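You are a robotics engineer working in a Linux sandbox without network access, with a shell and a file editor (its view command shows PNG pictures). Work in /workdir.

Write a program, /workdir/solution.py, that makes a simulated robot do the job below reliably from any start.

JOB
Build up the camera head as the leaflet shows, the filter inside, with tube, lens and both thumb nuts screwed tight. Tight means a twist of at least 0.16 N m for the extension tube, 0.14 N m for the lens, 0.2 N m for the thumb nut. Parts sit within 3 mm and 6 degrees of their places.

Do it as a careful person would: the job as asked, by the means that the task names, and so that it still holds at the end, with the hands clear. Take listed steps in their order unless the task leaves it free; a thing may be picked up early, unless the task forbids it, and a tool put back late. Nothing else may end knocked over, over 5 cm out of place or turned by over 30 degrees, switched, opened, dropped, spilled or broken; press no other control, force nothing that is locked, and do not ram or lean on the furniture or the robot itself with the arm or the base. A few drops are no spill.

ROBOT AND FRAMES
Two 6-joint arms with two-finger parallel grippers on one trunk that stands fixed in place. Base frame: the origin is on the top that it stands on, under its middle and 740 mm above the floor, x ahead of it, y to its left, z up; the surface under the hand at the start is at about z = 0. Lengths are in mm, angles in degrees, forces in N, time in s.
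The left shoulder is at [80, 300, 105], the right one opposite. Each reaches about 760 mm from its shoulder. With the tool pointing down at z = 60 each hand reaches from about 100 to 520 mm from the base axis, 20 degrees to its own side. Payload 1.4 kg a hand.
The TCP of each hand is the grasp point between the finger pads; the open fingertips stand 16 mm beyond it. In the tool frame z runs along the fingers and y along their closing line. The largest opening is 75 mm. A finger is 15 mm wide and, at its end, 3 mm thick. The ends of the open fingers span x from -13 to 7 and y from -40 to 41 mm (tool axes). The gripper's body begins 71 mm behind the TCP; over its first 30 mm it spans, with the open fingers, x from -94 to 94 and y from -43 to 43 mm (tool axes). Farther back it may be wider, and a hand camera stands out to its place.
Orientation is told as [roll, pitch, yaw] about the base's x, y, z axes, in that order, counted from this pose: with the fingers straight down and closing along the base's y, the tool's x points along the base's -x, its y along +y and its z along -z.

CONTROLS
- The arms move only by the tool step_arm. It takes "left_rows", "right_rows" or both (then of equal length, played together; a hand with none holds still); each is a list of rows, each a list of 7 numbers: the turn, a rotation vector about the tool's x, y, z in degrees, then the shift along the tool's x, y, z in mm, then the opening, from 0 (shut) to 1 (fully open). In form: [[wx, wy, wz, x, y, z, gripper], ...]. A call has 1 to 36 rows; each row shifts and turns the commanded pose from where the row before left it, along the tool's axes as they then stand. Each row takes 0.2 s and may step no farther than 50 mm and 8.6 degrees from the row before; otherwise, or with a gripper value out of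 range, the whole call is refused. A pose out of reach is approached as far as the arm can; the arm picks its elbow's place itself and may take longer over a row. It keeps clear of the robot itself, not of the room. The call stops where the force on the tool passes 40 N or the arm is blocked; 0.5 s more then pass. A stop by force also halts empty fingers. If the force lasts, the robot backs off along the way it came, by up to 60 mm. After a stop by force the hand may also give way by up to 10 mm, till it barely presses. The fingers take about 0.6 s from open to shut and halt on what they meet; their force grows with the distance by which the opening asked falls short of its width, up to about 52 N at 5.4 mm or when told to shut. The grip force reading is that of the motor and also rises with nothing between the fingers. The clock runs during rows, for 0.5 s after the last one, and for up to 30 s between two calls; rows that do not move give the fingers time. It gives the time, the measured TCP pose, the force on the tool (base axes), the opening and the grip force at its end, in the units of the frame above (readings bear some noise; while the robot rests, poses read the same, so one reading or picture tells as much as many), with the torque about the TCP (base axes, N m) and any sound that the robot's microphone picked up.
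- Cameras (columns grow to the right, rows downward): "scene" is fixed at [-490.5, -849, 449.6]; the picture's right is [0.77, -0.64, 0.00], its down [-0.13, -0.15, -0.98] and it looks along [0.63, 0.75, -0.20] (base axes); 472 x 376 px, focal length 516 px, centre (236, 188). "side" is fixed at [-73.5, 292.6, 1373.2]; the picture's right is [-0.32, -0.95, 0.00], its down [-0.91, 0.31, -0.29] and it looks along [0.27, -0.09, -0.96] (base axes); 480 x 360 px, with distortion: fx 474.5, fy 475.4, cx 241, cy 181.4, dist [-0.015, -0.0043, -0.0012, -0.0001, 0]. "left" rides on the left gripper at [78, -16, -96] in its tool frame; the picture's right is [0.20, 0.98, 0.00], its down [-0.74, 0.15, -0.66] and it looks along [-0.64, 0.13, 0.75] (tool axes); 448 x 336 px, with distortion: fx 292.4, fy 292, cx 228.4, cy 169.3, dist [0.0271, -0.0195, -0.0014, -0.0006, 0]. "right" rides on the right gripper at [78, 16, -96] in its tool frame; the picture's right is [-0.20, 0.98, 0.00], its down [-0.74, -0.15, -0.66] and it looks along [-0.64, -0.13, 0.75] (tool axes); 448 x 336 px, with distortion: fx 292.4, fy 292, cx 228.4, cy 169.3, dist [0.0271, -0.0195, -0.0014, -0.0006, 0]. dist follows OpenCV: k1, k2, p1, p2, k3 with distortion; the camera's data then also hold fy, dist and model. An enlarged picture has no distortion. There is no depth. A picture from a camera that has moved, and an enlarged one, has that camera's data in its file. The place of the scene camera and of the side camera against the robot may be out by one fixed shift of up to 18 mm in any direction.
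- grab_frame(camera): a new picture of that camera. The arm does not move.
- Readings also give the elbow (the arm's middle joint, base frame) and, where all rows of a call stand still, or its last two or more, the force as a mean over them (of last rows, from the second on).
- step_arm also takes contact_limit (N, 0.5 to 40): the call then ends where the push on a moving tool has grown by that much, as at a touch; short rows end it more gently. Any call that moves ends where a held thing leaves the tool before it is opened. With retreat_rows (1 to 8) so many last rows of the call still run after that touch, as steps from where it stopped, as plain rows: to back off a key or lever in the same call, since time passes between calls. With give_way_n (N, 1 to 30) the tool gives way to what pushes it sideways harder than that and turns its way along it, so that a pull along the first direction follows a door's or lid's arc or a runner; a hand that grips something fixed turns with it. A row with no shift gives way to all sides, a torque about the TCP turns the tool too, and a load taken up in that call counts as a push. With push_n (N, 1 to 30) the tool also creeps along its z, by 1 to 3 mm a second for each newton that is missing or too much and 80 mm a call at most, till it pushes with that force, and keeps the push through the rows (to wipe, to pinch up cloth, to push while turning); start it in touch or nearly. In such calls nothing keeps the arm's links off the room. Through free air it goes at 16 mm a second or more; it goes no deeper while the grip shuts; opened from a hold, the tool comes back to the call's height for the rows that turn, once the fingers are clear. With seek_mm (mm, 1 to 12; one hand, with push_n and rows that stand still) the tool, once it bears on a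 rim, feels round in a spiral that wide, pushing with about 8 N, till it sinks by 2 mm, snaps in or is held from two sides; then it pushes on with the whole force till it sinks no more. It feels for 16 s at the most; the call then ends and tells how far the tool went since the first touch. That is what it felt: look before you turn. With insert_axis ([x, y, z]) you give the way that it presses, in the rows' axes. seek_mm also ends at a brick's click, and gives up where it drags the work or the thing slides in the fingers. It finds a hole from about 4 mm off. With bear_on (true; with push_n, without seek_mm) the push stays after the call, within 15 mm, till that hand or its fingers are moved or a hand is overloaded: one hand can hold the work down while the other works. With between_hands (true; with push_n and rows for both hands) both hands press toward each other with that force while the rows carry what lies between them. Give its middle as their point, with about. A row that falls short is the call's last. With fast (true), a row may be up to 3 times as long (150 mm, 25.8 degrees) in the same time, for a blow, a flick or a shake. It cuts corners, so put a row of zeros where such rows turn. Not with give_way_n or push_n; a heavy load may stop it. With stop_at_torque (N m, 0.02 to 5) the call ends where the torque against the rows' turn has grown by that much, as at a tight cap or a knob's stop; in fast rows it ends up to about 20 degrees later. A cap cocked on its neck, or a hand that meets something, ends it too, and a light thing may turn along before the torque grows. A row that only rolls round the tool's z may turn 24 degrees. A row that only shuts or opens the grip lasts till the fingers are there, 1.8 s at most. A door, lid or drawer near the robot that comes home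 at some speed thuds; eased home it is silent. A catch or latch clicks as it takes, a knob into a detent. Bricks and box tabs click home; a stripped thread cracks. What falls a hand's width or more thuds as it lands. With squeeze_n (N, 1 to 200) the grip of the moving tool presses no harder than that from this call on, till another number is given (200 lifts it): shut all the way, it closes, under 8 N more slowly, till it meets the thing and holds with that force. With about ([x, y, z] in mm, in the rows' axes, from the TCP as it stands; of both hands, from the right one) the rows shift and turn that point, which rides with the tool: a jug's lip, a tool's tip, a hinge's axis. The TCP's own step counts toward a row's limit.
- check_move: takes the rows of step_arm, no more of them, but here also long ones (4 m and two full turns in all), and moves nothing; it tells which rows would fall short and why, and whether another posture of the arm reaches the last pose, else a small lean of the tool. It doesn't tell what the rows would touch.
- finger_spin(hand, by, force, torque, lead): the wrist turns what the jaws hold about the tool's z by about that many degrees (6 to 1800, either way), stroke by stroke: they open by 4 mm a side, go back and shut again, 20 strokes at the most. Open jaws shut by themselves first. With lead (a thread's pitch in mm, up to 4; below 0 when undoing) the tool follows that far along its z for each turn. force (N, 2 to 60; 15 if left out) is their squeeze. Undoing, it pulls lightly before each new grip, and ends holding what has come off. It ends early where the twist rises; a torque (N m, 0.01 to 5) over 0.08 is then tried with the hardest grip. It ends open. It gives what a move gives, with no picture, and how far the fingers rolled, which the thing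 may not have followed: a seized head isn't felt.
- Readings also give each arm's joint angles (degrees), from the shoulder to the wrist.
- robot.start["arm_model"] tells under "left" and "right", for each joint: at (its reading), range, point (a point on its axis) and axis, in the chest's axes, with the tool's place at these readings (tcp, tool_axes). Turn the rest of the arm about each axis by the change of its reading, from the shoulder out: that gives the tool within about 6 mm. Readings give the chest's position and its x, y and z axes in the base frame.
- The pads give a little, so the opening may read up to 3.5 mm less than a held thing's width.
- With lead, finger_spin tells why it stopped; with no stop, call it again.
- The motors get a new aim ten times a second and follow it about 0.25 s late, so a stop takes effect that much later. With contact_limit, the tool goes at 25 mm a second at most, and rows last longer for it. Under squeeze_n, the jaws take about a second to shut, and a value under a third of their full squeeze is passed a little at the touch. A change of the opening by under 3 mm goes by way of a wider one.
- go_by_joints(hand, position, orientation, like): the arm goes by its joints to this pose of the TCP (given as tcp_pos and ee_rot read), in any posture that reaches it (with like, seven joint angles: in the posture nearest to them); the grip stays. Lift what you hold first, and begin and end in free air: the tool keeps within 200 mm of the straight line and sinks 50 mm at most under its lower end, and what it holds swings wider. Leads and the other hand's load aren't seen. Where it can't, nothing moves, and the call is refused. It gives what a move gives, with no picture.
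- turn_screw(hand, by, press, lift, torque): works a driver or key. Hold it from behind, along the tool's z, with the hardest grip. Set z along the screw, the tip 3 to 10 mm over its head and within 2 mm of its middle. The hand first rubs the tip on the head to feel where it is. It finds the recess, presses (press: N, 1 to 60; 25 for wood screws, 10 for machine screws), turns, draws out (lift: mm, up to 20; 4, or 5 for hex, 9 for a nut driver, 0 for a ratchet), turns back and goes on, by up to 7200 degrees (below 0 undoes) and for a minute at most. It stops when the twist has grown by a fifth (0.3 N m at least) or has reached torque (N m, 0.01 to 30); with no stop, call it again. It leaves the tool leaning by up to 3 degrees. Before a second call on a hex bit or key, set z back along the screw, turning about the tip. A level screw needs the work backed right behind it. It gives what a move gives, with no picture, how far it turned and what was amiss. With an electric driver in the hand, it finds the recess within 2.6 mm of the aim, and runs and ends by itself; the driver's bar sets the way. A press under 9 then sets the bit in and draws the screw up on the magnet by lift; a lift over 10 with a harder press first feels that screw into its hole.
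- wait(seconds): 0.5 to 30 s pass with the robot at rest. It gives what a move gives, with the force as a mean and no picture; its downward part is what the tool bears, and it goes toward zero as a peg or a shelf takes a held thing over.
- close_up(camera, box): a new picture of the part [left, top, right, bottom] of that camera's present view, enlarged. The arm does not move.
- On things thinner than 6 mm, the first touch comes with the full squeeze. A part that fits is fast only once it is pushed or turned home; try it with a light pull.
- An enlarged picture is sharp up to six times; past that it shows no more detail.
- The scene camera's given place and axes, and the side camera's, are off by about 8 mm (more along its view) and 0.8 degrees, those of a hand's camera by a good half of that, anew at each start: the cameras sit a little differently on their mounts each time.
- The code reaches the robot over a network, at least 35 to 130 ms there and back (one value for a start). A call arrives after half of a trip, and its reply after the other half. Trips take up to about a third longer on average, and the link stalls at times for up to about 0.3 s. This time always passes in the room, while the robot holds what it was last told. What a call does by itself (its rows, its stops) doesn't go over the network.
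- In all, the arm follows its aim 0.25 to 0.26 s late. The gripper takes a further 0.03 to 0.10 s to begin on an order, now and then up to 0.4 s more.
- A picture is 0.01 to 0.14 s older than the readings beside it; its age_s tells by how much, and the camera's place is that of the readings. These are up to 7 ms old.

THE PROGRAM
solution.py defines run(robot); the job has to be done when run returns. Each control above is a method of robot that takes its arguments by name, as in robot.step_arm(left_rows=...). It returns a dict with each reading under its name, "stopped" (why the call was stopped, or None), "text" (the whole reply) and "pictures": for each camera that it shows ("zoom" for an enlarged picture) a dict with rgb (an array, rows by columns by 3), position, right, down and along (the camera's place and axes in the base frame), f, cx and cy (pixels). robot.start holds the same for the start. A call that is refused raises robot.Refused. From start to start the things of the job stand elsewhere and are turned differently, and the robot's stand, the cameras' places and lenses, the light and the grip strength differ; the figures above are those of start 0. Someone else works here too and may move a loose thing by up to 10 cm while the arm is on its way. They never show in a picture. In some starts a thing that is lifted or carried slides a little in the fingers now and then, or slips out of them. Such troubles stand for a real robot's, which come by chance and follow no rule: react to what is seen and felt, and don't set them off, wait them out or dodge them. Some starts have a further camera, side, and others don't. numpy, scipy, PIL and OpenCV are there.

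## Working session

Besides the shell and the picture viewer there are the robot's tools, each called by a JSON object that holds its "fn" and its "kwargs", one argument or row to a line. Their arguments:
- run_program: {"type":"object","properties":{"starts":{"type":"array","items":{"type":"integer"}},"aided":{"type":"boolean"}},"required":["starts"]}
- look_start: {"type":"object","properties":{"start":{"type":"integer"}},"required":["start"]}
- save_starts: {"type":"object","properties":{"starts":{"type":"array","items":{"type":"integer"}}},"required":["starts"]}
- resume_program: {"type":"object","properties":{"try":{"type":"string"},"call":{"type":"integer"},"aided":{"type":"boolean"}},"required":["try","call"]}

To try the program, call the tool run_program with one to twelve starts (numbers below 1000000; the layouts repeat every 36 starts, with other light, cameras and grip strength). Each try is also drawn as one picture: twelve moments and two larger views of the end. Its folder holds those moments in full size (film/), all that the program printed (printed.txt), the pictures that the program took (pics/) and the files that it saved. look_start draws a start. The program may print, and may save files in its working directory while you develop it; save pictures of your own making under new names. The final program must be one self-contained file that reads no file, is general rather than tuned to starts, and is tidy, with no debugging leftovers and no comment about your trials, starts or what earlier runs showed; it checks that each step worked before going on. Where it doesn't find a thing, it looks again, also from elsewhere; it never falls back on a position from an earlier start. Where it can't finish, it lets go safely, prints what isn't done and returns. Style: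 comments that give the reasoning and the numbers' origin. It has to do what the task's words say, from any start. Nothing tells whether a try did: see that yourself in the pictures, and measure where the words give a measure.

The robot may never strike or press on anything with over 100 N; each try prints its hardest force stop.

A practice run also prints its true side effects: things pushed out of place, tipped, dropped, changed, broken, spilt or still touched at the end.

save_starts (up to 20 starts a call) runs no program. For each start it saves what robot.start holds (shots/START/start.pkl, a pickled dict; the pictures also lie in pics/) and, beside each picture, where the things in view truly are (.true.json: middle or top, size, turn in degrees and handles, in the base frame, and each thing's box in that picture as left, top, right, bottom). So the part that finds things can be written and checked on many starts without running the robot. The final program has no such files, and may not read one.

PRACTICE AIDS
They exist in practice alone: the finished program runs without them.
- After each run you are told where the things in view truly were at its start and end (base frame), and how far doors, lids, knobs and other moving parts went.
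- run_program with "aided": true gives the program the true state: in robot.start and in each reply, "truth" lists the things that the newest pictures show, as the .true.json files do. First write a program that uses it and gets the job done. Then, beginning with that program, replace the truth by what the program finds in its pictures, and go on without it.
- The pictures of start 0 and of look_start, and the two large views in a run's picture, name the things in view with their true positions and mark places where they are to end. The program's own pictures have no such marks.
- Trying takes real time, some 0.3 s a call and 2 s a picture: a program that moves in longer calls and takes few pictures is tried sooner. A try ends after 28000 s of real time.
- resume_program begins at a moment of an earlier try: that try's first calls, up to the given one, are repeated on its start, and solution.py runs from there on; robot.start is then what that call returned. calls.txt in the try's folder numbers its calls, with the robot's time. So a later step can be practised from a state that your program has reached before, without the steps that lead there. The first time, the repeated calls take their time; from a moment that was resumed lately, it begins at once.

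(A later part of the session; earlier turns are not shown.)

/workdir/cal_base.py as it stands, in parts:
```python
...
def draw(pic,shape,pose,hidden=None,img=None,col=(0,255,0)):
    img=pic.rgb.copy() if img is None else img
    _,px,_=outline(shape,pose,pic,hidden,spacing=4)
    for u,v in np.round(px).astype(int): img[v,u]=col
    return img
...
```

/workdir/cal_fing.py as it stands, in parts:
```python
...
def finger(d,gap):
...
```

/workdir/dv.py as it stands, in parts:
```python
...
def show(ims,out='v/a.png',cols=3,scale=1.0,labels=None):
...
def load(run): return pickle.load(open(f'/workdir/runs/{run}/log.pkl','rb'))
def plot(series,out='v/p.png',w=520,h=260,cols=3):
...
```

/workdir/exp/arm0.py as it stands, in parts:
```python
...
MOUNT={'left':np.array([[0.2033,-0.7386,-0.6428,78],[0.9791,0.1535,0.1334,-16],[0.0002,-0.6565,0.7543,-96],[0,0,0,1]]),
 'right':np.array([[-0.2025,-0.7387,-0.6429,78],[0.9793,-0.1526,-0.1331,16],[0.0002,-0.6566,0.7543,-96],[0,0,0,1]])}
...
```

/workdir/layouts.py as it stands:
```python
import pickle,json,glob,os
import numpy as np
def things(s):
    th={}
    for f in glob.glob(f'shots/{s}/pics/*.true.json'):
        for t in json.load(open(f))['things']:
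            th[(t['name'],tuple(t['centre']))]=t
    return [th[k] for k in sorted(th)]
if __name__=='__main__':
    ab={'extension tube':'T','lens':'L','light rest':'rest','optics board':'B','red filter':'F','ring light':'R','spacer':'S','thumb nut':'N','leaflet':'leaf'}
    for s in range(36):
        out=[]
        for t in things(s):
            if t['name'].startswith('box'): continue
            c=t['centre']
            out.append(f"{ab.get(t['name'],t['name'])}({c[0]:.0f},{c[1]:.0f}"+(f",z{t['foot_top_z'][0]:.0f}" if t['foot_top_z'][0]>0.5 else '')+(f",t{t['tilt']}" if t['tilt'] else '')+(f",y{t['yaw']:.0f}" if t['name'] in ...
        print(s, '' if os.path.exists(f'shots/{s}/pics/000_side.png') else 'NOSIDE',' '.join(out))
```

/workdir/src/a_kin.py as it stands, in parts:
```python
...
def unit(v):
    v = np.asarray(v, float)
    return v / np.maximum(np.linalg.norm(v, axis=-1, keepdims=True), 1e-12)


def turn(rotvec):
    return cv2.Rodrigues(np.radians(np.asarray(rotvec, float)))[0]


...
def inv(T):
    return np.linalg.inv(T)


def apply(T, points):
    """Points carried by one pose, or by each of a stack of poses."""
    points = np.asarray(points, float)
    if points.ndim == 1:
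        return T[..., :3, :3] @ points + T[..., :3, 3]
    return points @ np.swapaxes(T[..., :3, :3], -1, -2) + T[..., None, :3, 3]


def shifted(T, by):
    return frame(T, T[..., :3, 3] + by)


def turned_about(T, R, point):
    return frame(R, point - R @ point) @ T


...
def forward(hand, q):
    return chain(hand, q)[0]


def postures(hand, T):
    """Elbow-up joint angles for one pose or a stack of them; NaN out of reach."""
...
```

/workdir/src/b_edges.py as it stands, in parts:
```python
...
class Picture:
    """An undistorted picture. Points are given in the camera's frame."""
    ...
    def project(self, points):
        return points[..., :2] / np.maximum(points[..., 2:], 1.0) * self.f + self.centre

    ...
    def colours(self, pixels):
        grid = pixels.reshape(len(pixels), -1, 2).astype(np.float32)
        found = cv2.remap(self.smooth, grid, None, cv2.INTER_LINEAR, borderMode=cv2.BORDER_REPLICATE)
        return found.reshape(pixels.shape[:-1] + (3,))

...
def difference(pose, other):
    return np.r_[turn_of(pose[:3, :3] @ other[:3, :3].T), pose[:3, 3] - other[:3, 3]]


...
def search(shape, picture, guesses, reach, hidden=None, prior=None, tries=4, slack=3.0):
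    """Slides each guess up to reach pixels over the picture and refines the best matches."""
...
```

View /workdir/start0/pics/000_side.png

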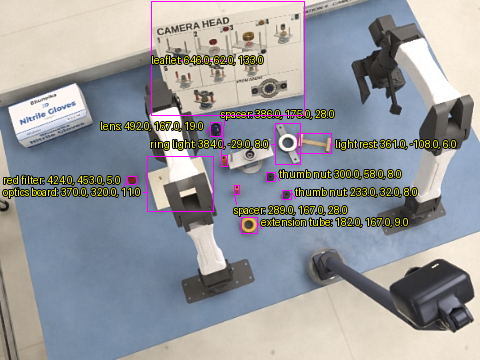

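```bash
cd /workdir && python3 layouts.py; python3 -c "
import pickle
b=pickle.load(open('bases.pkl','rb'))
import numpy as np
print(type(b))
for k,v in (b.items() if isinstance(b,dict) else enumerate(b)): print(k,np.round(v).tolist() if np.ndim(v)<2 else np.round(v[:3,3]).tolist(),end='; ')
"; python3 -c "
from dv import *
L=load('006_start0');print([(i,l['tag']) for i,l in enumerate(L)])
show([l['pic']['rgb'] for l in L][:20],cols=5,scale=0.8)
"
```

```text
0  T(182,167) leaf(646,62) L(492,167) rest(361,-108,y-120) B(370,320,y-90) F(424,453) R(384,-29) S(289,167) S(386,175,t2) N(233,32) N(300,58)
1  T(249,158,t12) leaf(671,-200) L(513,-249) rest(331,-289,y-57) B(330,112,y-78) F(508,-21) R(260,-314) S(377,-25) S(442,-117) N(303,-156) N(498,-432)
2  T(430,-145) leaf(667,11) L(491,257) rest(410,-270,y-90) B(370,170,y-90) F(347,-135) R(207,-416) S(260,-8) S(413,107,z6) N(207,102) N(213,-374)
3  T(275,8) leaf(653,66) L(429,-72) rest(410,-170,y-90) B(370,270,y-90) F(256,261) R(254,-67) S(302,72) S(434,133) N(295,-296) N(335,-178)
4  T(189,-131) leaf(608,-24) L(230,-37) rest(360,-320,y-90) B(320,120,y-90) F(412,111) R(267,-212) S(201,26) S(442,-102) N(291,-392) N(326,2)
5  T(479,182,t13) leaf(647,-43) L(211,181) rest(410,-170,y-90) B(413,193,y-102) F(293,124) R(484,-106) S(263,186) S(280,-25) N(134,-96) N(221,-138)
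6  T(217,210,z6) leaf(618,79) L(356,136) rest(400,-260,y-75) B(212,187,y-92) F(257,-67) R(413,-198,t16) S(159,120,z6) S(398,52) N(312,-252) N(424,-23)
7  T(210,115) leaf(629,-162) L(254,-108) rest(393,-250,y-106) B(417,207,y-100) F(423,39) R(374,-187,t15) S(342,312,t90) S(450,-90) N(246,-27) N(253,-404)
8  T(305,233) leaf(677,183) L(471,186) rest(456,-49,y-123) B(370,370,y-90) F(339,558) R(488,-61,t9) S(420,520) S(541,215) N(224,-185) N(251,-135)
9  T(208,11) leaf(646,-61) L(339,39) rest(410,-270,y-90) B(370,170,y-90) F(158,148) R(231,-230) S(358,344) S(509,84) N(278,-14) N(479,-112)
10  T(470,146) leaf(635,-148) L(234,-73) rest(389,-238,y-104) B(336,180,y-101) F(326,-122) R(282,-335) S(277,163,z6) S(447,20) N(321,-179) N(418,-100)
11  T(208,239) leaf(662,295) L(469,358) rest(371,30,y-97) B(370,470,y-90) F(460,414) R(419,-45) S(263,368) S(287,287) N(305,57) N(499,241)
12  T(464,137) leaf(662,113) L(297,160) rest(410,-170,y-90) B(370,270,y-90) F(316,55) R(389,-43) S(498,306) S(517,44) N(235,-123) N(333,-178)
13  T(224,-89) leaf(606,-107) L(169,92) rest(295,-269,y-107) B(320,220,y-90) F(368,76) R(252,-320,t12) S(256,78) S(317,92) N(281,32,t4) N(424,-98)
14  T(221,210) leaf(642,-175) L(363,287) rest(308,-160,y-113) B(349,120,y-86) F(540,308) R(298,-82,t14) S(353,139,z6) S(470,-83) N(253,-342) N(495,-333)
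15  T(213,158) leaf(529,123) L(114,437) rest(360,-120,y-90) B(320,320,y-90) F(126,207) R(315,6,t3) S(190,230) S(367,186) N(193,13) N(440,-193)
16  T(256,140) leaf(605,131) L(441,338,t90) rest(403,-120,y-105) B(331,346,y-113) F(434,202) R(384,-86,t16) S(156,134) S(430,76) N(158,-124) N(360,188)
17  T(203,178) L(305,276) rest(357,44,y-98) B(304,430,y-85) F(431,589) R(384,124,t7) S(274,433,z6) S(407,509) N(286,126) N(351,-136)
18  T(114,21) leaf(660,-123) L(223,146) rest(410,-270,y-90) B(370,170,y-90) F(484,25) R(256,-102) S(228,21) S(347,305) N(323,-264) N(418,-6)
19  T(388,277) leaf(550,84) L(158,-9) rest(310,-170,y-90) B(270,270,y-90) F(138,124) R(296,-67) S(287,146) S(393,65) N(141,40) N(338,129)
20  T(419,445,t11) leaf(544,51) L(272,248) rest(310,-70,y-90) B(344,387,y-102) F(134,231) R(114,149) S(209,392) S(316,559) N(319,42) N(388,99)
21  T(178,-77) leaf(632,-146) L(255,-207) rest(356,-418,y-114) B(370,70,y-90) F(260,115) R(363,-332) S(373,-65) S(483,-105) N(267,-119) N(428,-208)
22  T(279,-101) leaf(651,63) L(223,-9) rest(305,-306,y-98) B(370,170,y-90) F(467,262) R(312,-272,z4,t7) S(146,48) S(220,-70) N(227,-220) N(462,-139)
23  T(222,295) leaf(637,69) L(494,135) rest(410,-120,y-90) B(370,320,y-90) F(157,187) R(233,-19) S(282,89) S(486,186) N(369,-42) N(457,40)
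24  T(450,344) leaf(647,240) L(289,198) rest(410,30,y-90) B(435,490,y-70) F(318,350) R(334,-74) S(399,511,z6) S(495,285) N(213,171) N(279,261)
25  T(195,49) leaf(619,-139) L(473,39) rest(410,-370,y-90) B(370,70,y-90) F(420,204) R(230,-179) S(268,-25) S(334,70,z6) N(311,-337) N(381,-52)
26  T(170,-91) leaf(586,-41) L(299,-21) rest(360,-320,y-90) B(320,120,y-90) F(243,-62) R(396,-99) S(59,151) S(419,254) N(424,-357) N(432,-270)
27  T(482,-80) leaf(652,-8) L(441,250,z6) rest(428,-273,y-108) B(405,189,y-104) F(185,126) R(370,-295,t13) S(139,92) S(356,37) N(234,19) N(452,-184)
28  T(222,555) leaf(620,129) L(186,295) rest(410,30,y-90) B(401,497,y-97) F(476,537,t18) R(441,175,t6) S(456,273) S(632,377) N(147,59) N(289,191)
29  T(214,151) leaf(610,-44) L(412,204,z6) rest(324,-180,y-70) B(355,216,y-104) F(573,213) R(267,-270,t5) S(293,-16) S(449,32) N(226,-129) N(389,44)
30  T(540,163) leaf(593,-49) L(242,383) rest(234,-10,y-96) B(523,283,y-135) F(412,453) R(187,31,t2) S(296,78) S(494,103) N(2,97) N(381,51)
31  T(377,24) leaf(570,15) L(355,380,z6) rest(360,-120,y-90) B(360,309,y-98) F(208,116) R(195,-18) S(147,240) S(166,123,t90) N(133,-92) N(198,56)
32  T(379,84,t11) leaf(580,-29) L(432,-9) rest(316,-166,y-69) B(328,165,y-54) F(357,-10,z6) R(230,-132) S(135,185) S(440,-142) N(194,-206) N(352,-280)
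33  T(327,-65) leaf(644,-121) L(535,180) rest(332,-394,y-78) B(330,114,y-90) F(277,186,z6) R(342,-498,t6) S(262,-52) S(452,-81) N(156,-107) N(443,-172)
34  T(277,-1) leaf(654,-3) L(494,212) rest(410,-270,y-90) B(370,170,y-90) F(124,138) R(463,-14) S(166,67) S(497,138) N(167,-337) N(353,-160)
35  T(263,311) leaf(656,326) L(399,333) rest(573,20,y-118) B(370,470,y-90) F(240,398) R(505,-66,t13) S(237,202) S(525,450) N(384,-125) N(490,113)
<class 'dict'>
0 [374.0, 113.0, 90.0]; 1 [365.0, -159.0, 90.0]; 2 [380.0, -54.0, 91.0]; 3 [370.0, 63.0, 90.0]; 4 [320.0, -96.0, 90.0]; 5 [380.0, 51.0, 91.0]; 6 [322.0, 2.0, 90.0]; 7 [372.0, -41.0, 90.0]; 8 [374.0, 153.0, 90.0]; 9 [366.0, -52.0, 90.0]; 10 [370.0, -54.0, 90.0]; 11 [416.0, -32.0, 178.0]; 12 [375.0, 46.0, 90.0]; 13 [305.0, -3.0, 90.0]; 14 [368.0, -50.0, 90.0]; 15 [320.0, 89.0, 89.0]; 16 [319.0, 94.0, 90.0]; 17 [381.0, 201.0, 90.0]; 18 [385.0, -34.0, 90.0]; 19 [295.0, 39.0, 89.0]; 20 [276.0, 147.0, 91.0]; 21 [376.0, -151.0, 91.0]; 22 [377.0, -49.0, 91.0]; 23 [383.0, 106.0, 90.0]; 24 [374.0, 251.0, 90.0]; 25 [371.0, -149.0, 90.0]; 26 [333.0, -116.0, 91.0]; 27 [368.0, -53.0, 90.0]; 28 [362.0, 242.0, 91.0]; 29 [376.0, -53.0, 90.0]; 30 [372.0, 129.0, 45.0]; 31 [315.0, 97.0, 89.0]; 32 [318.0, 19.0, 90.0]; 33 [376.0, -151.0, 89.0]; 34 [374.0, -50.0, 90.0]; 35 [378.0, 251.0, 90.0]; [(0, 'full'), (1, 'mount'), (2, 'full'), (3, 'mount'), (4, 'full'), (5, 'mount'), (6, 'full'), (7, 'stud'), (8, 'full'), (9, 'stud'), (10, 'full'), (11, 'stud'), (12, 'full'), (13, 'filter'), (14, 'full'), (15, 'filter'), (16, 'full'), (17, 'spacer'), (18, 'full'), (19, 'spacer'), (20, 'full'), (21, 'spacer'), (22, 'full'), (23, 'spacertop'), (24, 'full'), (25, 'spacertop'), (26, 'full'), (27, 'spacertop'), (28, 'full'), (29, 'tube'), (30, 'full'), (31, 'lens'),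 (32, 'full'), (33, 'lens'), (34, 'full'), (35, 'lens'), (36, 'full'), (37, 'nut'), (38, 'full'), (39, 'nut'), (40, 'full'), (41, 'nut'), (42, 'full'), (43, 'ring'), (44, 'full'), (45, 'ring'), (46, 'full'), (47, 'ringall'), (48, 'full'), (49, 'ringall'), (50, 'full'), (51, 'ringall')]
```

View /workdir/v/a.png

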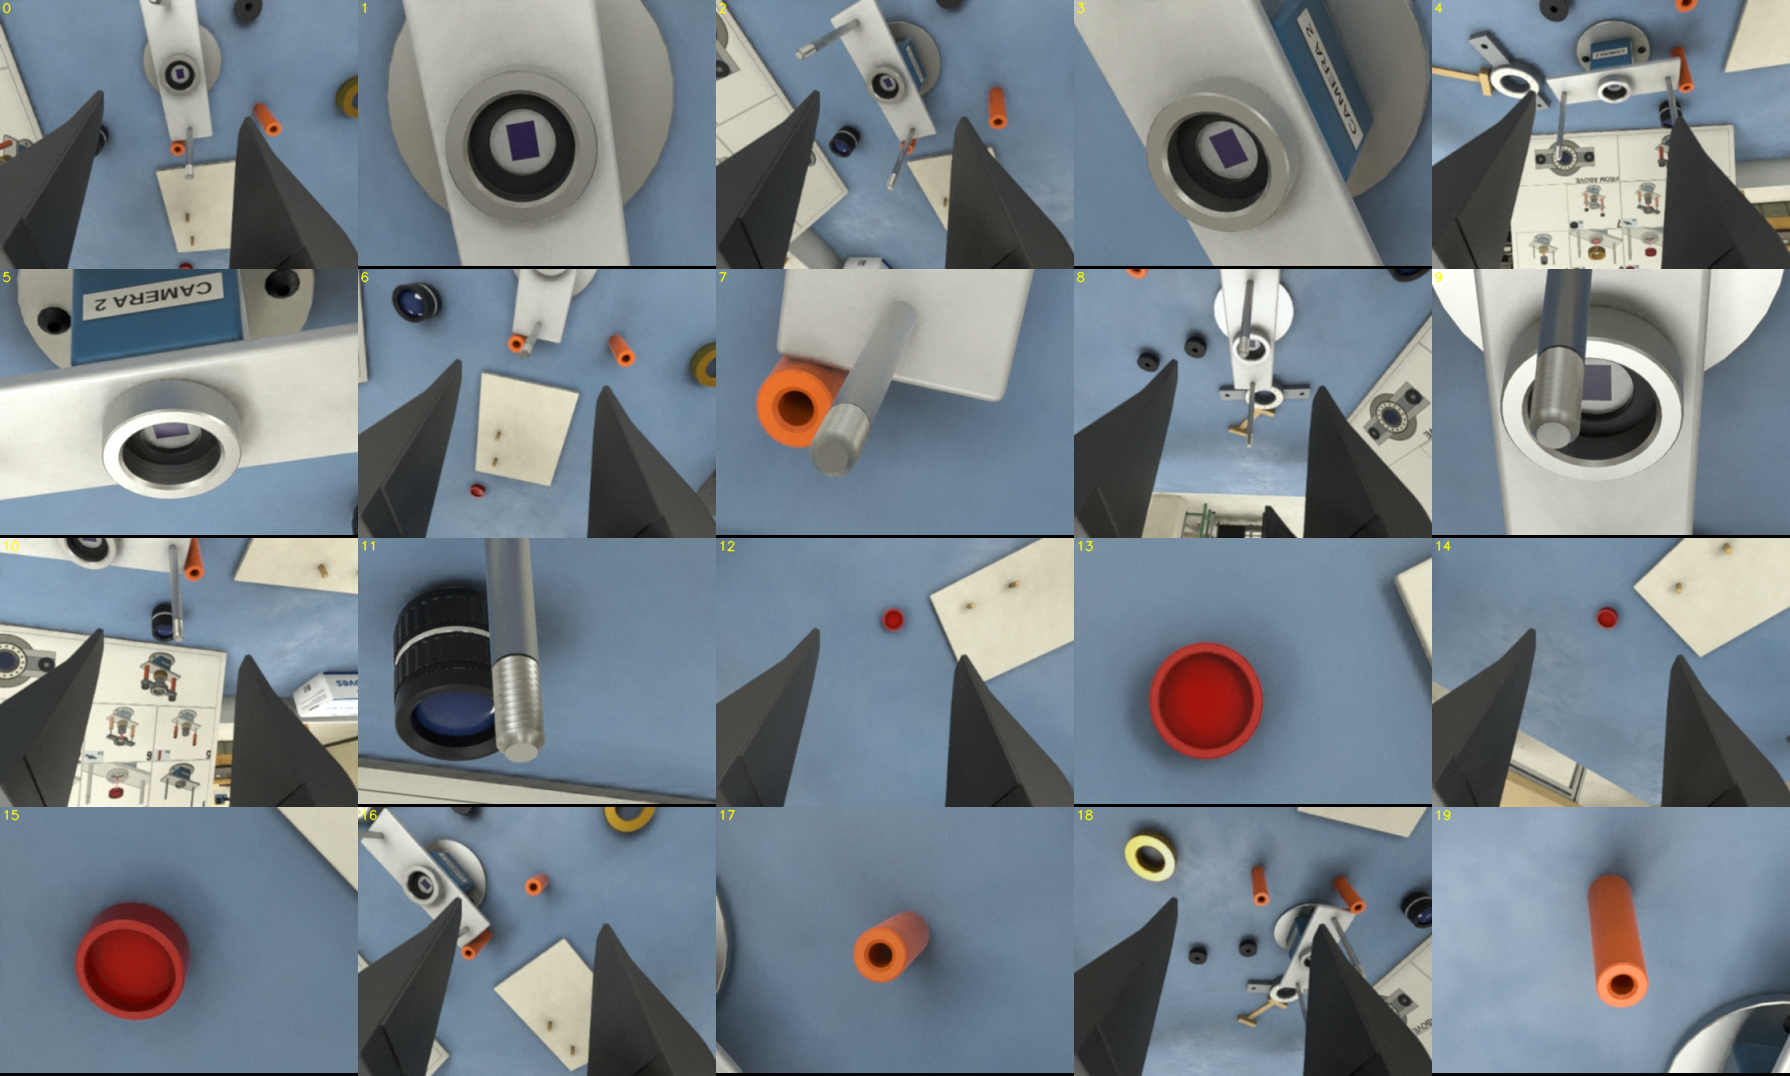

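```bash
cd /workdir && python3 -c "
from dv import *
L=load('006_start0')
I=[29,31,33,35,37,39,41,43,45,47,49,51]
show([L[i]['pic']['rgb'] for i in I],cols=4,scale=1.0,labels=I)
"
```

```text
(no output)
```

View /workdir/v/a.png

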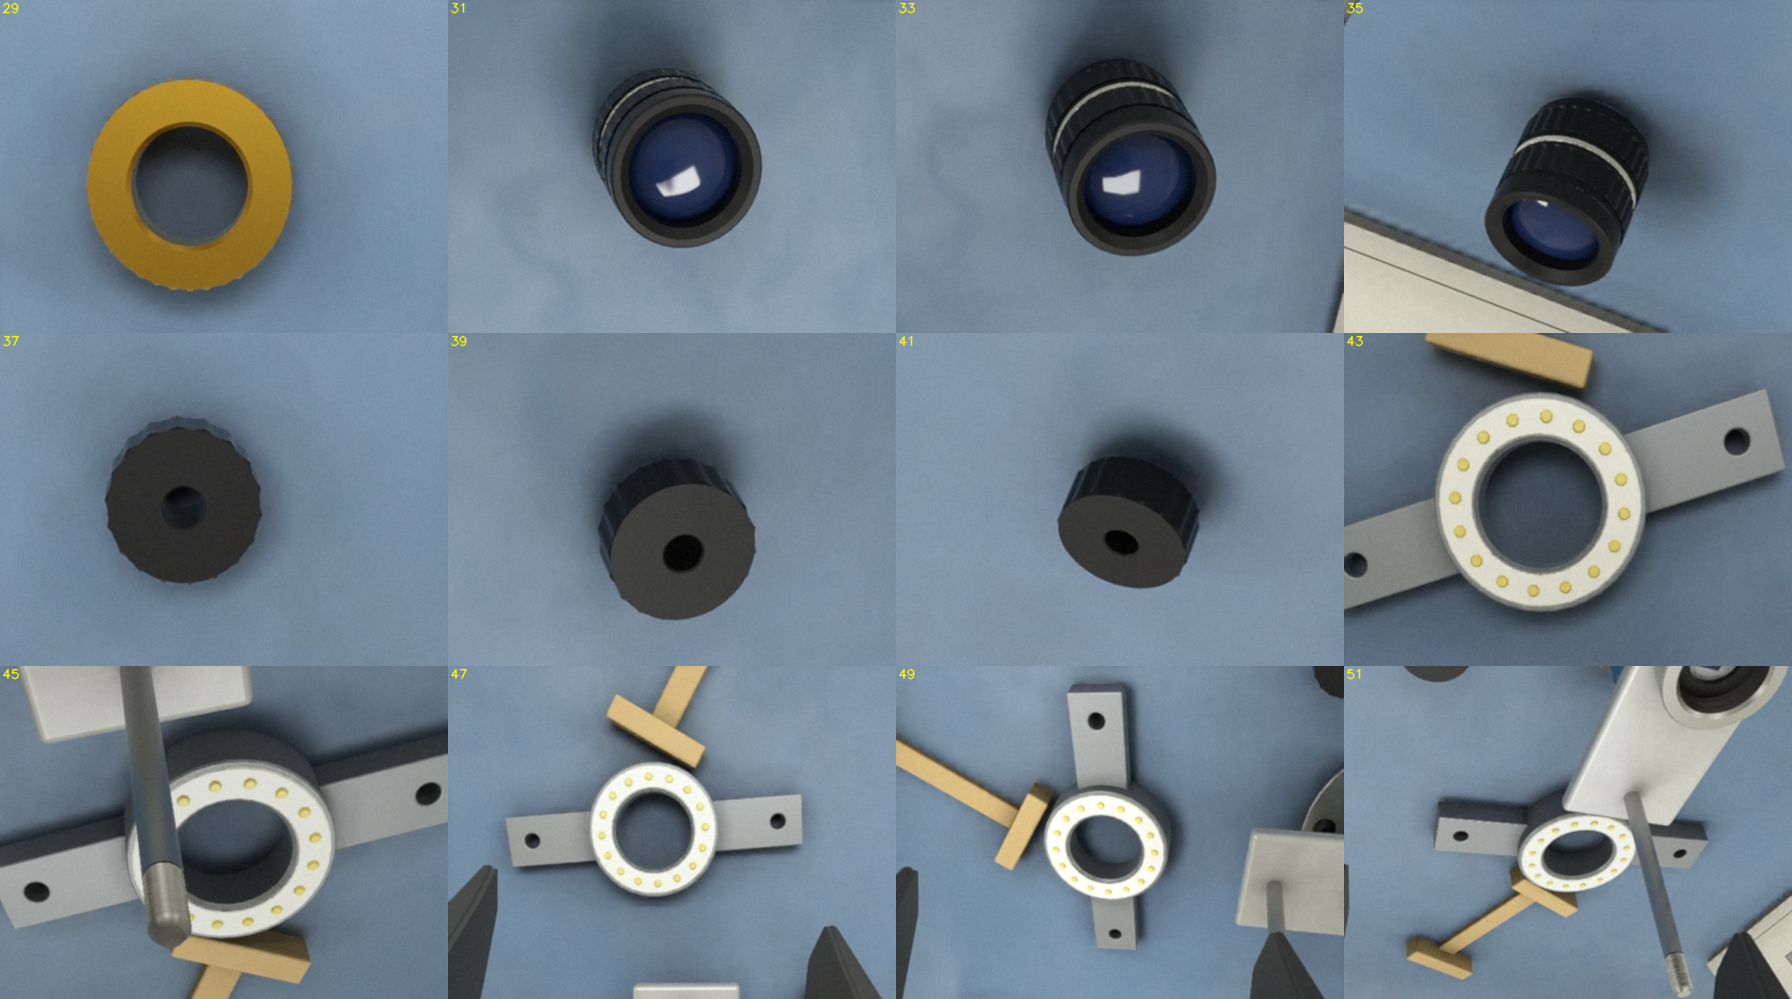

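```bash
cd /workdir && python3 -c "
from dv import *
L=load('007_start1');print([(i,l['tag']) for i,l in enumerate(L) if 'pic' in l])
L=[l for l in L if 'pic' in l]
show([l['pic']['rgb'] for l in L][:16],cols=4,scale=1.0)
"; cat exp/e3.py
```

```text
[(1, 'grip'), (2, 'grip'), (3, 'grip'), (4, 'grip'), (5, 'grip'), (6, 'grip'), (7, 'grip'), (8, 'grip'), (9, 'grip'), (10, 'grip'), (11, 'grip'), (12, 'grip')]
def run(robot):
    A=Arm(robot,'left');O=Arm(robot,'right')
    O.joints(forward('right',[70,-25,115,45,90,0]))
    q0=postures('left',tool([330,300,150],0,15))
    A.joints(forward('left',q0))
    S=[]
    def rec(tag,c): S.append((tag,A.r['clock'],c.copy(),A.q.copy(),A.T.copy(),A.F,A.M))
    for k in range(4): A.line(A.cmd); rec('rest',q0)
    c=q0.copy()
    for d in [0.1]*16+[-0.1]*26+[0.25]*10:
        c=c+d; A.play([forward('left',c)]); rec('ramp',c)
    for k in range(4): A.line(A.cmd); rec('rest',c)
    for d in (5,-5,2,-2):
        c=c+d; A.line(forward('left',c),mm=15,deg=3); rec('step',c)
        for k in range(3): A.line(A.cmd); rec('rest',c)
    LOG.append(S)
    # gripper portraits
    for yaw,pitch,g in ((0,15,1),(0,15,0),(-90,15,1),(-90,15,0.3),(-45,15,1),(60,15,1)):
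        A.grip=g
        T=tool([250,170,190],yaw,pitch); print(joint_margin('left',T))
        A.jmove(T); A.line(T,rest=4)
        O.shot(apply(A.T,[[-100,0,-200],[110,0,-150],[0,50,20],[0,-50,20],[0,60,-100],[0,-60,-100]]),'grip',pad=20); LOG[-1]['other']=A.T; LOG[-1]['ogap']=A.gap
        O.shot(apply(A.T,[[-50,0,-50],[0,40*g+5,20],[0,-40*g-5,20]]),'grip',pad=15); LOG[-1]['other']=A.T; LOG[-1]['ogap']=A.gap
    save()
```

View /workdir/v/a.png

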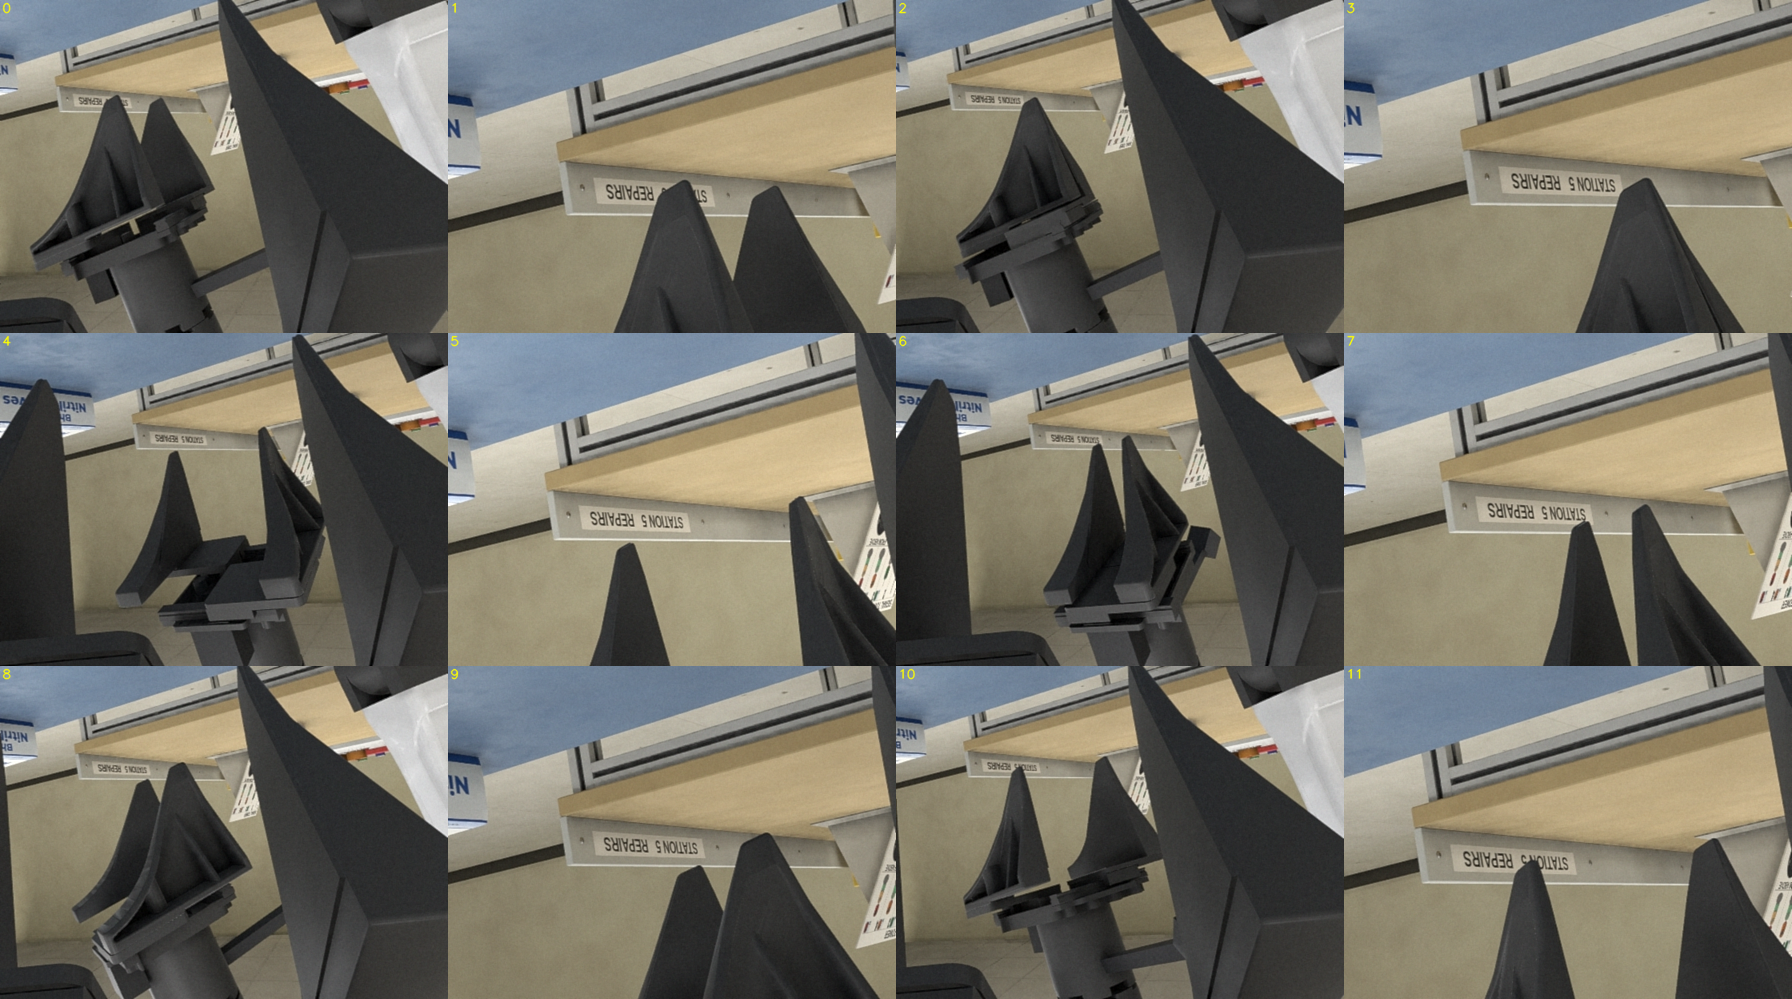

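```bash
cd /workdir && cat > t7.py <<'E'
from cal_fing import *
L=[l for l in load('007_start1') if 'pic' in l]
d=[13.89,6.09,-5.71,2.86,-0.08,-11.77,6.39,-27.98,7.07,0.45,7.75,-42.36,12.1,1.17,8.0,-70,22.0,2.38,-52,0.57,1.7]
ims=[]
for i in (0,2,4,6,8,10):
    l=L[i];pic=Picture(l['pic']);g=inv(l['T']@MOUNT['right'])@l['other'];sh=finger(d,l['ogap'])
    c=g[:3,3]
    G=[shifted(turned_about(g,turn(unit(c)*a),c),c*s) for a in (-6,-3,0,3,6) for s in (-.04,0,.04)]
    f=search(sh,pic,G,80,prior=(g,np.diag([.1]*3+[.01]*3)));print(f.score,difference(f.pose,g))
    ims.append(draw(pic,sh,f.pose))
    if i in(0,2):
        eye=inv(f.pose)[:3,3];y=np.sign(eye[1])*(l['ogap']/2+4)
        X,Z=np.meshgrid(np.arange(-110,39,1/3),np.arange(-90,21,1/3))
        im=pic.colours(pic.project(apply(f.pose,np.stack([X,0*X+y,Z],-1).reshape(-1,3)).reshape(*X.shape,3))).astype(np.uint8)
        im=np.clip(im*1.6,0,255).astype(np.uint8)
        im[::30]=(0,200,0);im[:,::30]=(0,200,0);im[270]=(255,0,0);im[:,330]=(255,0,0);ims.append(im)
show(ims,cols=4)
E
python3 t7.py
```

```text
0.7233671131183248 [-6.85  1.68 -0.8  13.94 40.15 -2.72]
0.3189526438850644 [-0.31 -1.29 -1.01  4.34 16.49 -0.49]
0.5956963631360623 [ 0.14 -2.12 -1.08 12.52 32.7   1.21]
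0.8037336329128707 [ 1.01 -2.54 -2.74 13.77 38.94  5.6 ]
0.8238301787244254 [-5.06  0.31 -1.97 13.96 40.78  0.13]
0.7612676196181697 [-5.3   1.34 -2.2  14.44 39.76  5.36]
```

View /workdir/v/a.png

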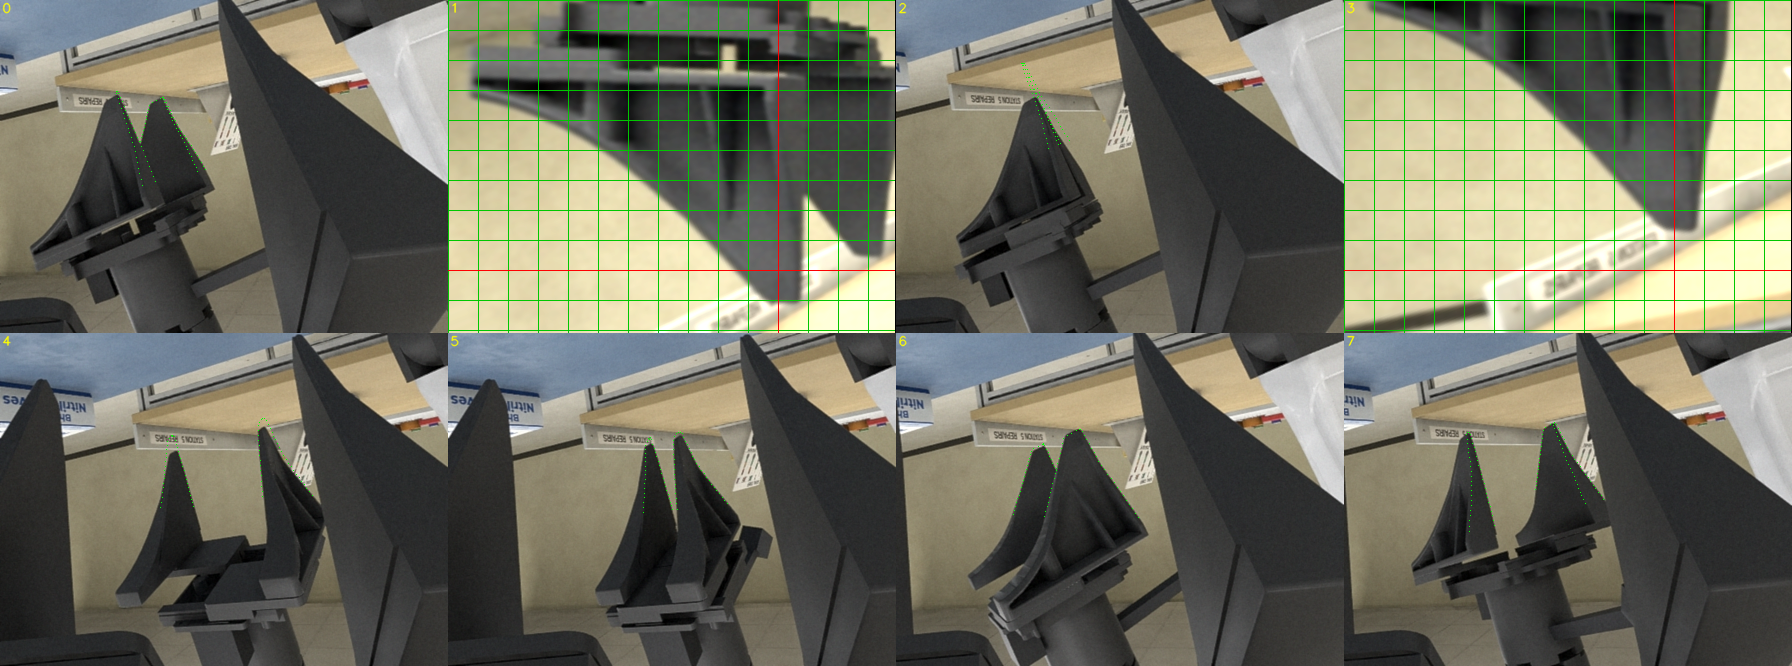

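```bash
cd /workdir && python3 -c "
from dv import *
S=load('007_start1')[0]
c=np.array([s[2] for s in S]);q=np.array([s[3] for s in S])
plot([(f'j{j}',[c[:60,j]-c[0,j],q[:60,j]-c[0,j]]) for j in range(6)])
print((q-c)[60:])
"
```

```text
[[-0.3  -0.21 -0.69 -0.6  -0.5  -0.5 ]
 [-0.3  -0.21 -0.59 -0.7  -0.5  -0.5 ]
 [-0.3  -0.21 -0.59 -0.7  -0.5  -0.5 ]
 [-0.3  -0.21 -0.59 -0.6  -0.5  -0.5 ]
 [ 0.4   0.89  0.71  0.4   0.5   0.5 ]
 [ 0.3   0.89  0.61  0.4   0.4   0.5 ]
 [ 0.3   0.89  0.61  0.4   0.4   0.5 ]
 [ 0.3   0.89  0.61  0.4   0.4   0.5 ]
 [-0.3  -0.71 -0.29 -0.5  -0.3  -0.6 ]
 [-0.3  -0.71 -0.29 -0.5  -0.3  -0.6 ]
 [-0.3  -0.71 -0.29 -0.5  -0.3  -0.6 ]
 [-0.3  -0.71 -0.29 -0.5  -0.3  -0.6 ]
 [ 0.2   0.49  0.91  0.3   0.4   0.4 ]
 [ 0.2   0.59  0.91  0.3   0.5   0.4 ]
 [ 0.2   0.59  0.91  0.3   0.5   0.4 ]
 [ 0.2   0.59  0.91  0.3   0.5   0.4 ]]
```

View /workdir/v/p.png

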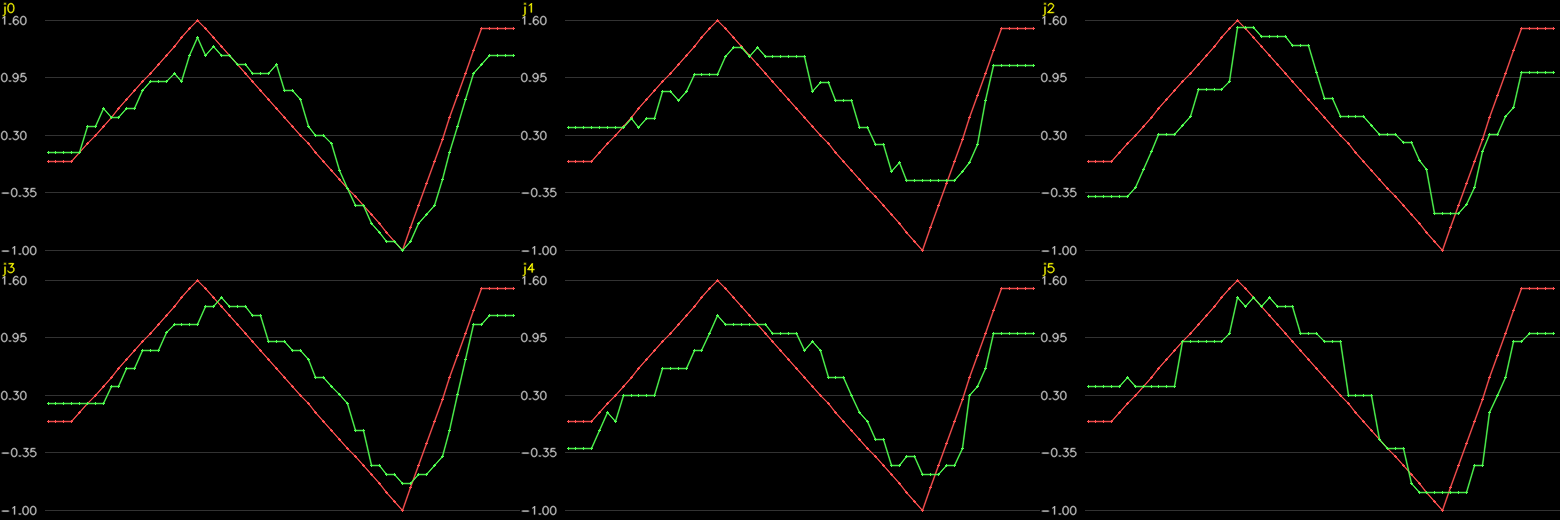

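```bash
cd /workdir && python3 -c "
from dv import *
from a_kin import *
S=load('007_start1')[0]
c=np.array([s[2] for s in S]);q=np.array([s[3] for s in S]);T=np.array([s[4] for s in S]);p=postures('left',T)
plot([(f'j{j}',[c[:60,j]-c[0,j],q[:60,j]-c[0,j],p[:60,j]-c[0,j]]) for j in range(6)]+[(f'x{j}',[forward('left',c[:60])[:,j,3],forward('left',q[:60])[:,j,3],T[:60,j,3]]) for j in range(3)])
print((p-q).std(0))
"
```

```text
[0.04 0.05 0.05 0.05 0.04 0.04]
```

View /workdir/v/p.png

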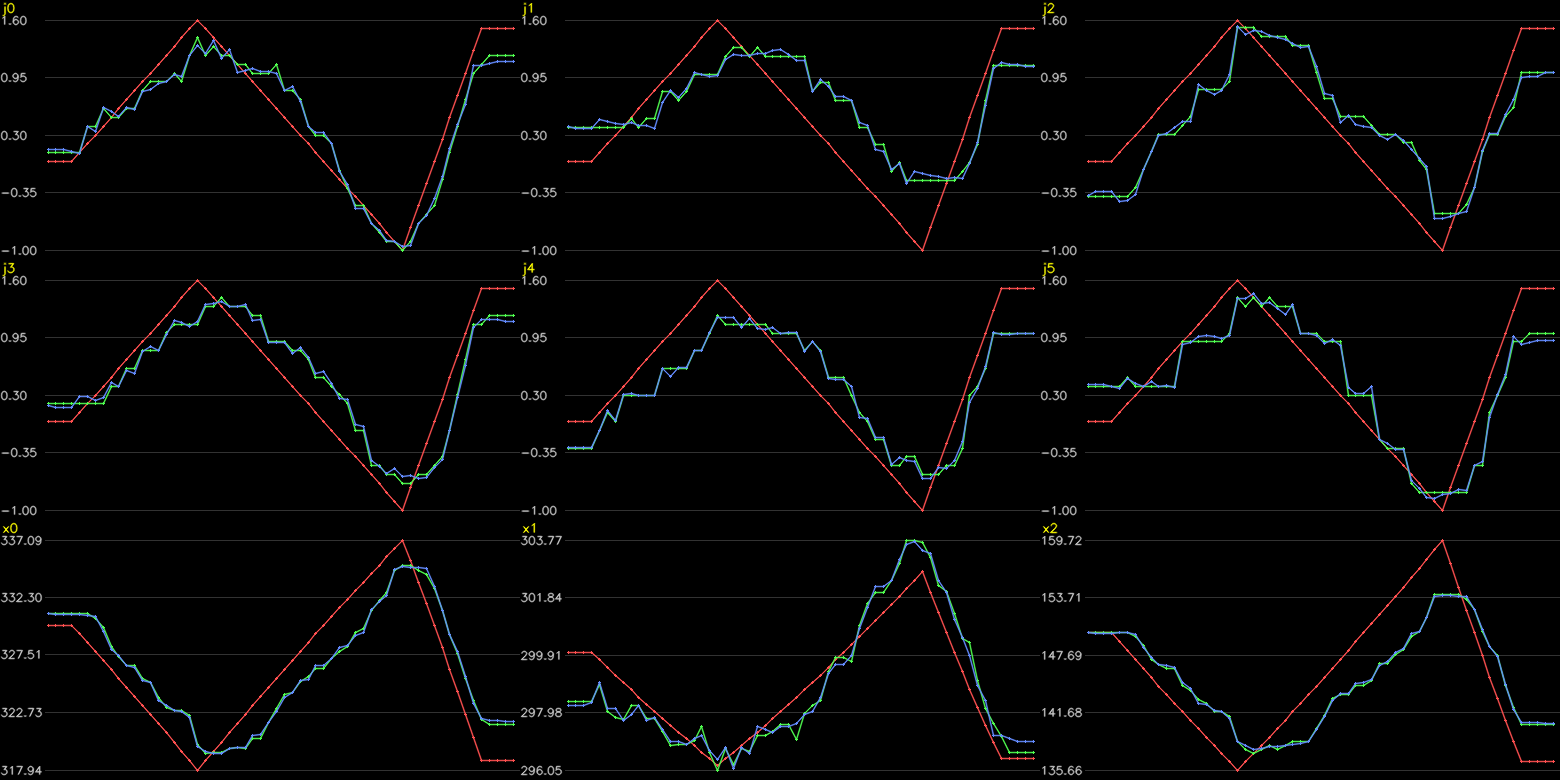

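```bash
cd /workdir && python3 -c "
from dv import *
ims=[]
for r in ('008_start64','008_start43'):
    ims+=[l['pic']['rgb'] for l in load(r) if l['tag']=='survey']
show(ims,cols=4)
from layouts import things
for s in (0,1,15,28,30):
    print([ (t['name'][:5],t['centre'],t['size'],t['yaw']) for t in things(s) if t['name'][:3] in('lea','box')])
print([(round(t['yaw'])) for s in range(36) for t in things(s) if t['name'][:3]=='lea'])
print([(t['centre'][:2]) for s in range(36) for t in things(s) if t['name'][:3]=='box'])
print(set(t['name'] for s in range(36) for t in things(s)))
"
```

```text
[('leafl', [646.0, 62.0, 133.0], [420.0, 193.0, 265.0], -97.0)]
[('box o', [690.0, 380.0, 33.0], [215.0, 122.0, 66.0], -86.0), ('leafl', [671.0, -200.0, 133.0], [420.0, 193.0, 265.0], -87.0)]
[('box o', [640.0, 630.0, 33.0], [215.0, 122.0, 66.0], -86.0), ('leafl', [529.0, 123.0, 133.0], [420.0, 193.0, 265.0], -89.0)]
[('leafl', [620.0, 129.0, 133.0], [420.0, 193.0, 265.0], -89.0)]
[('leafl', [593.0, -49.0, 133.0], [420.0, 193.0, 265.0], -143.0)]
[-97, -87, -95, -81, -84, -91, -92, -102, -90, -94, -95, -83, -97, -98, -94, -89, -90, -96, -85, -88, -87, -96, -91, -88, -90, -96, -93, -89, -85, -143, -95, -86, -82, -89, -87]
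[[690.0, 380.0], [690.0, 480.0], [690.0, 580.0], [640.0, 430.0], [690.0, 580.0], [640.0, 530.0], [690.0, 480.0], [690.0, 480.0], [690.0, 480.0], [690.0, 580.0], [640.0, 530.0], [690.0, 480.0], [640.0, 630.0], [640.0, 630.0], [690.0, 480.0], [590.0, 580.0], [590.0, 680.0], [690.0, 380.0], [690.0, 480.0], [690.0, 380.0], [640.0, 430.0], [690.0, 480.0], [690.0, 480.0], [640.0, 630.0], [640.0, 530.0], [690.0, 380.0], [690.0, 480.0]]
{'box of nitrile gloves', 'light rest', 'extension tube', 'spacer', 'leaflet', 'red filter', 'lens', 'optics board', 'thumb nut', 'ring light'}
```

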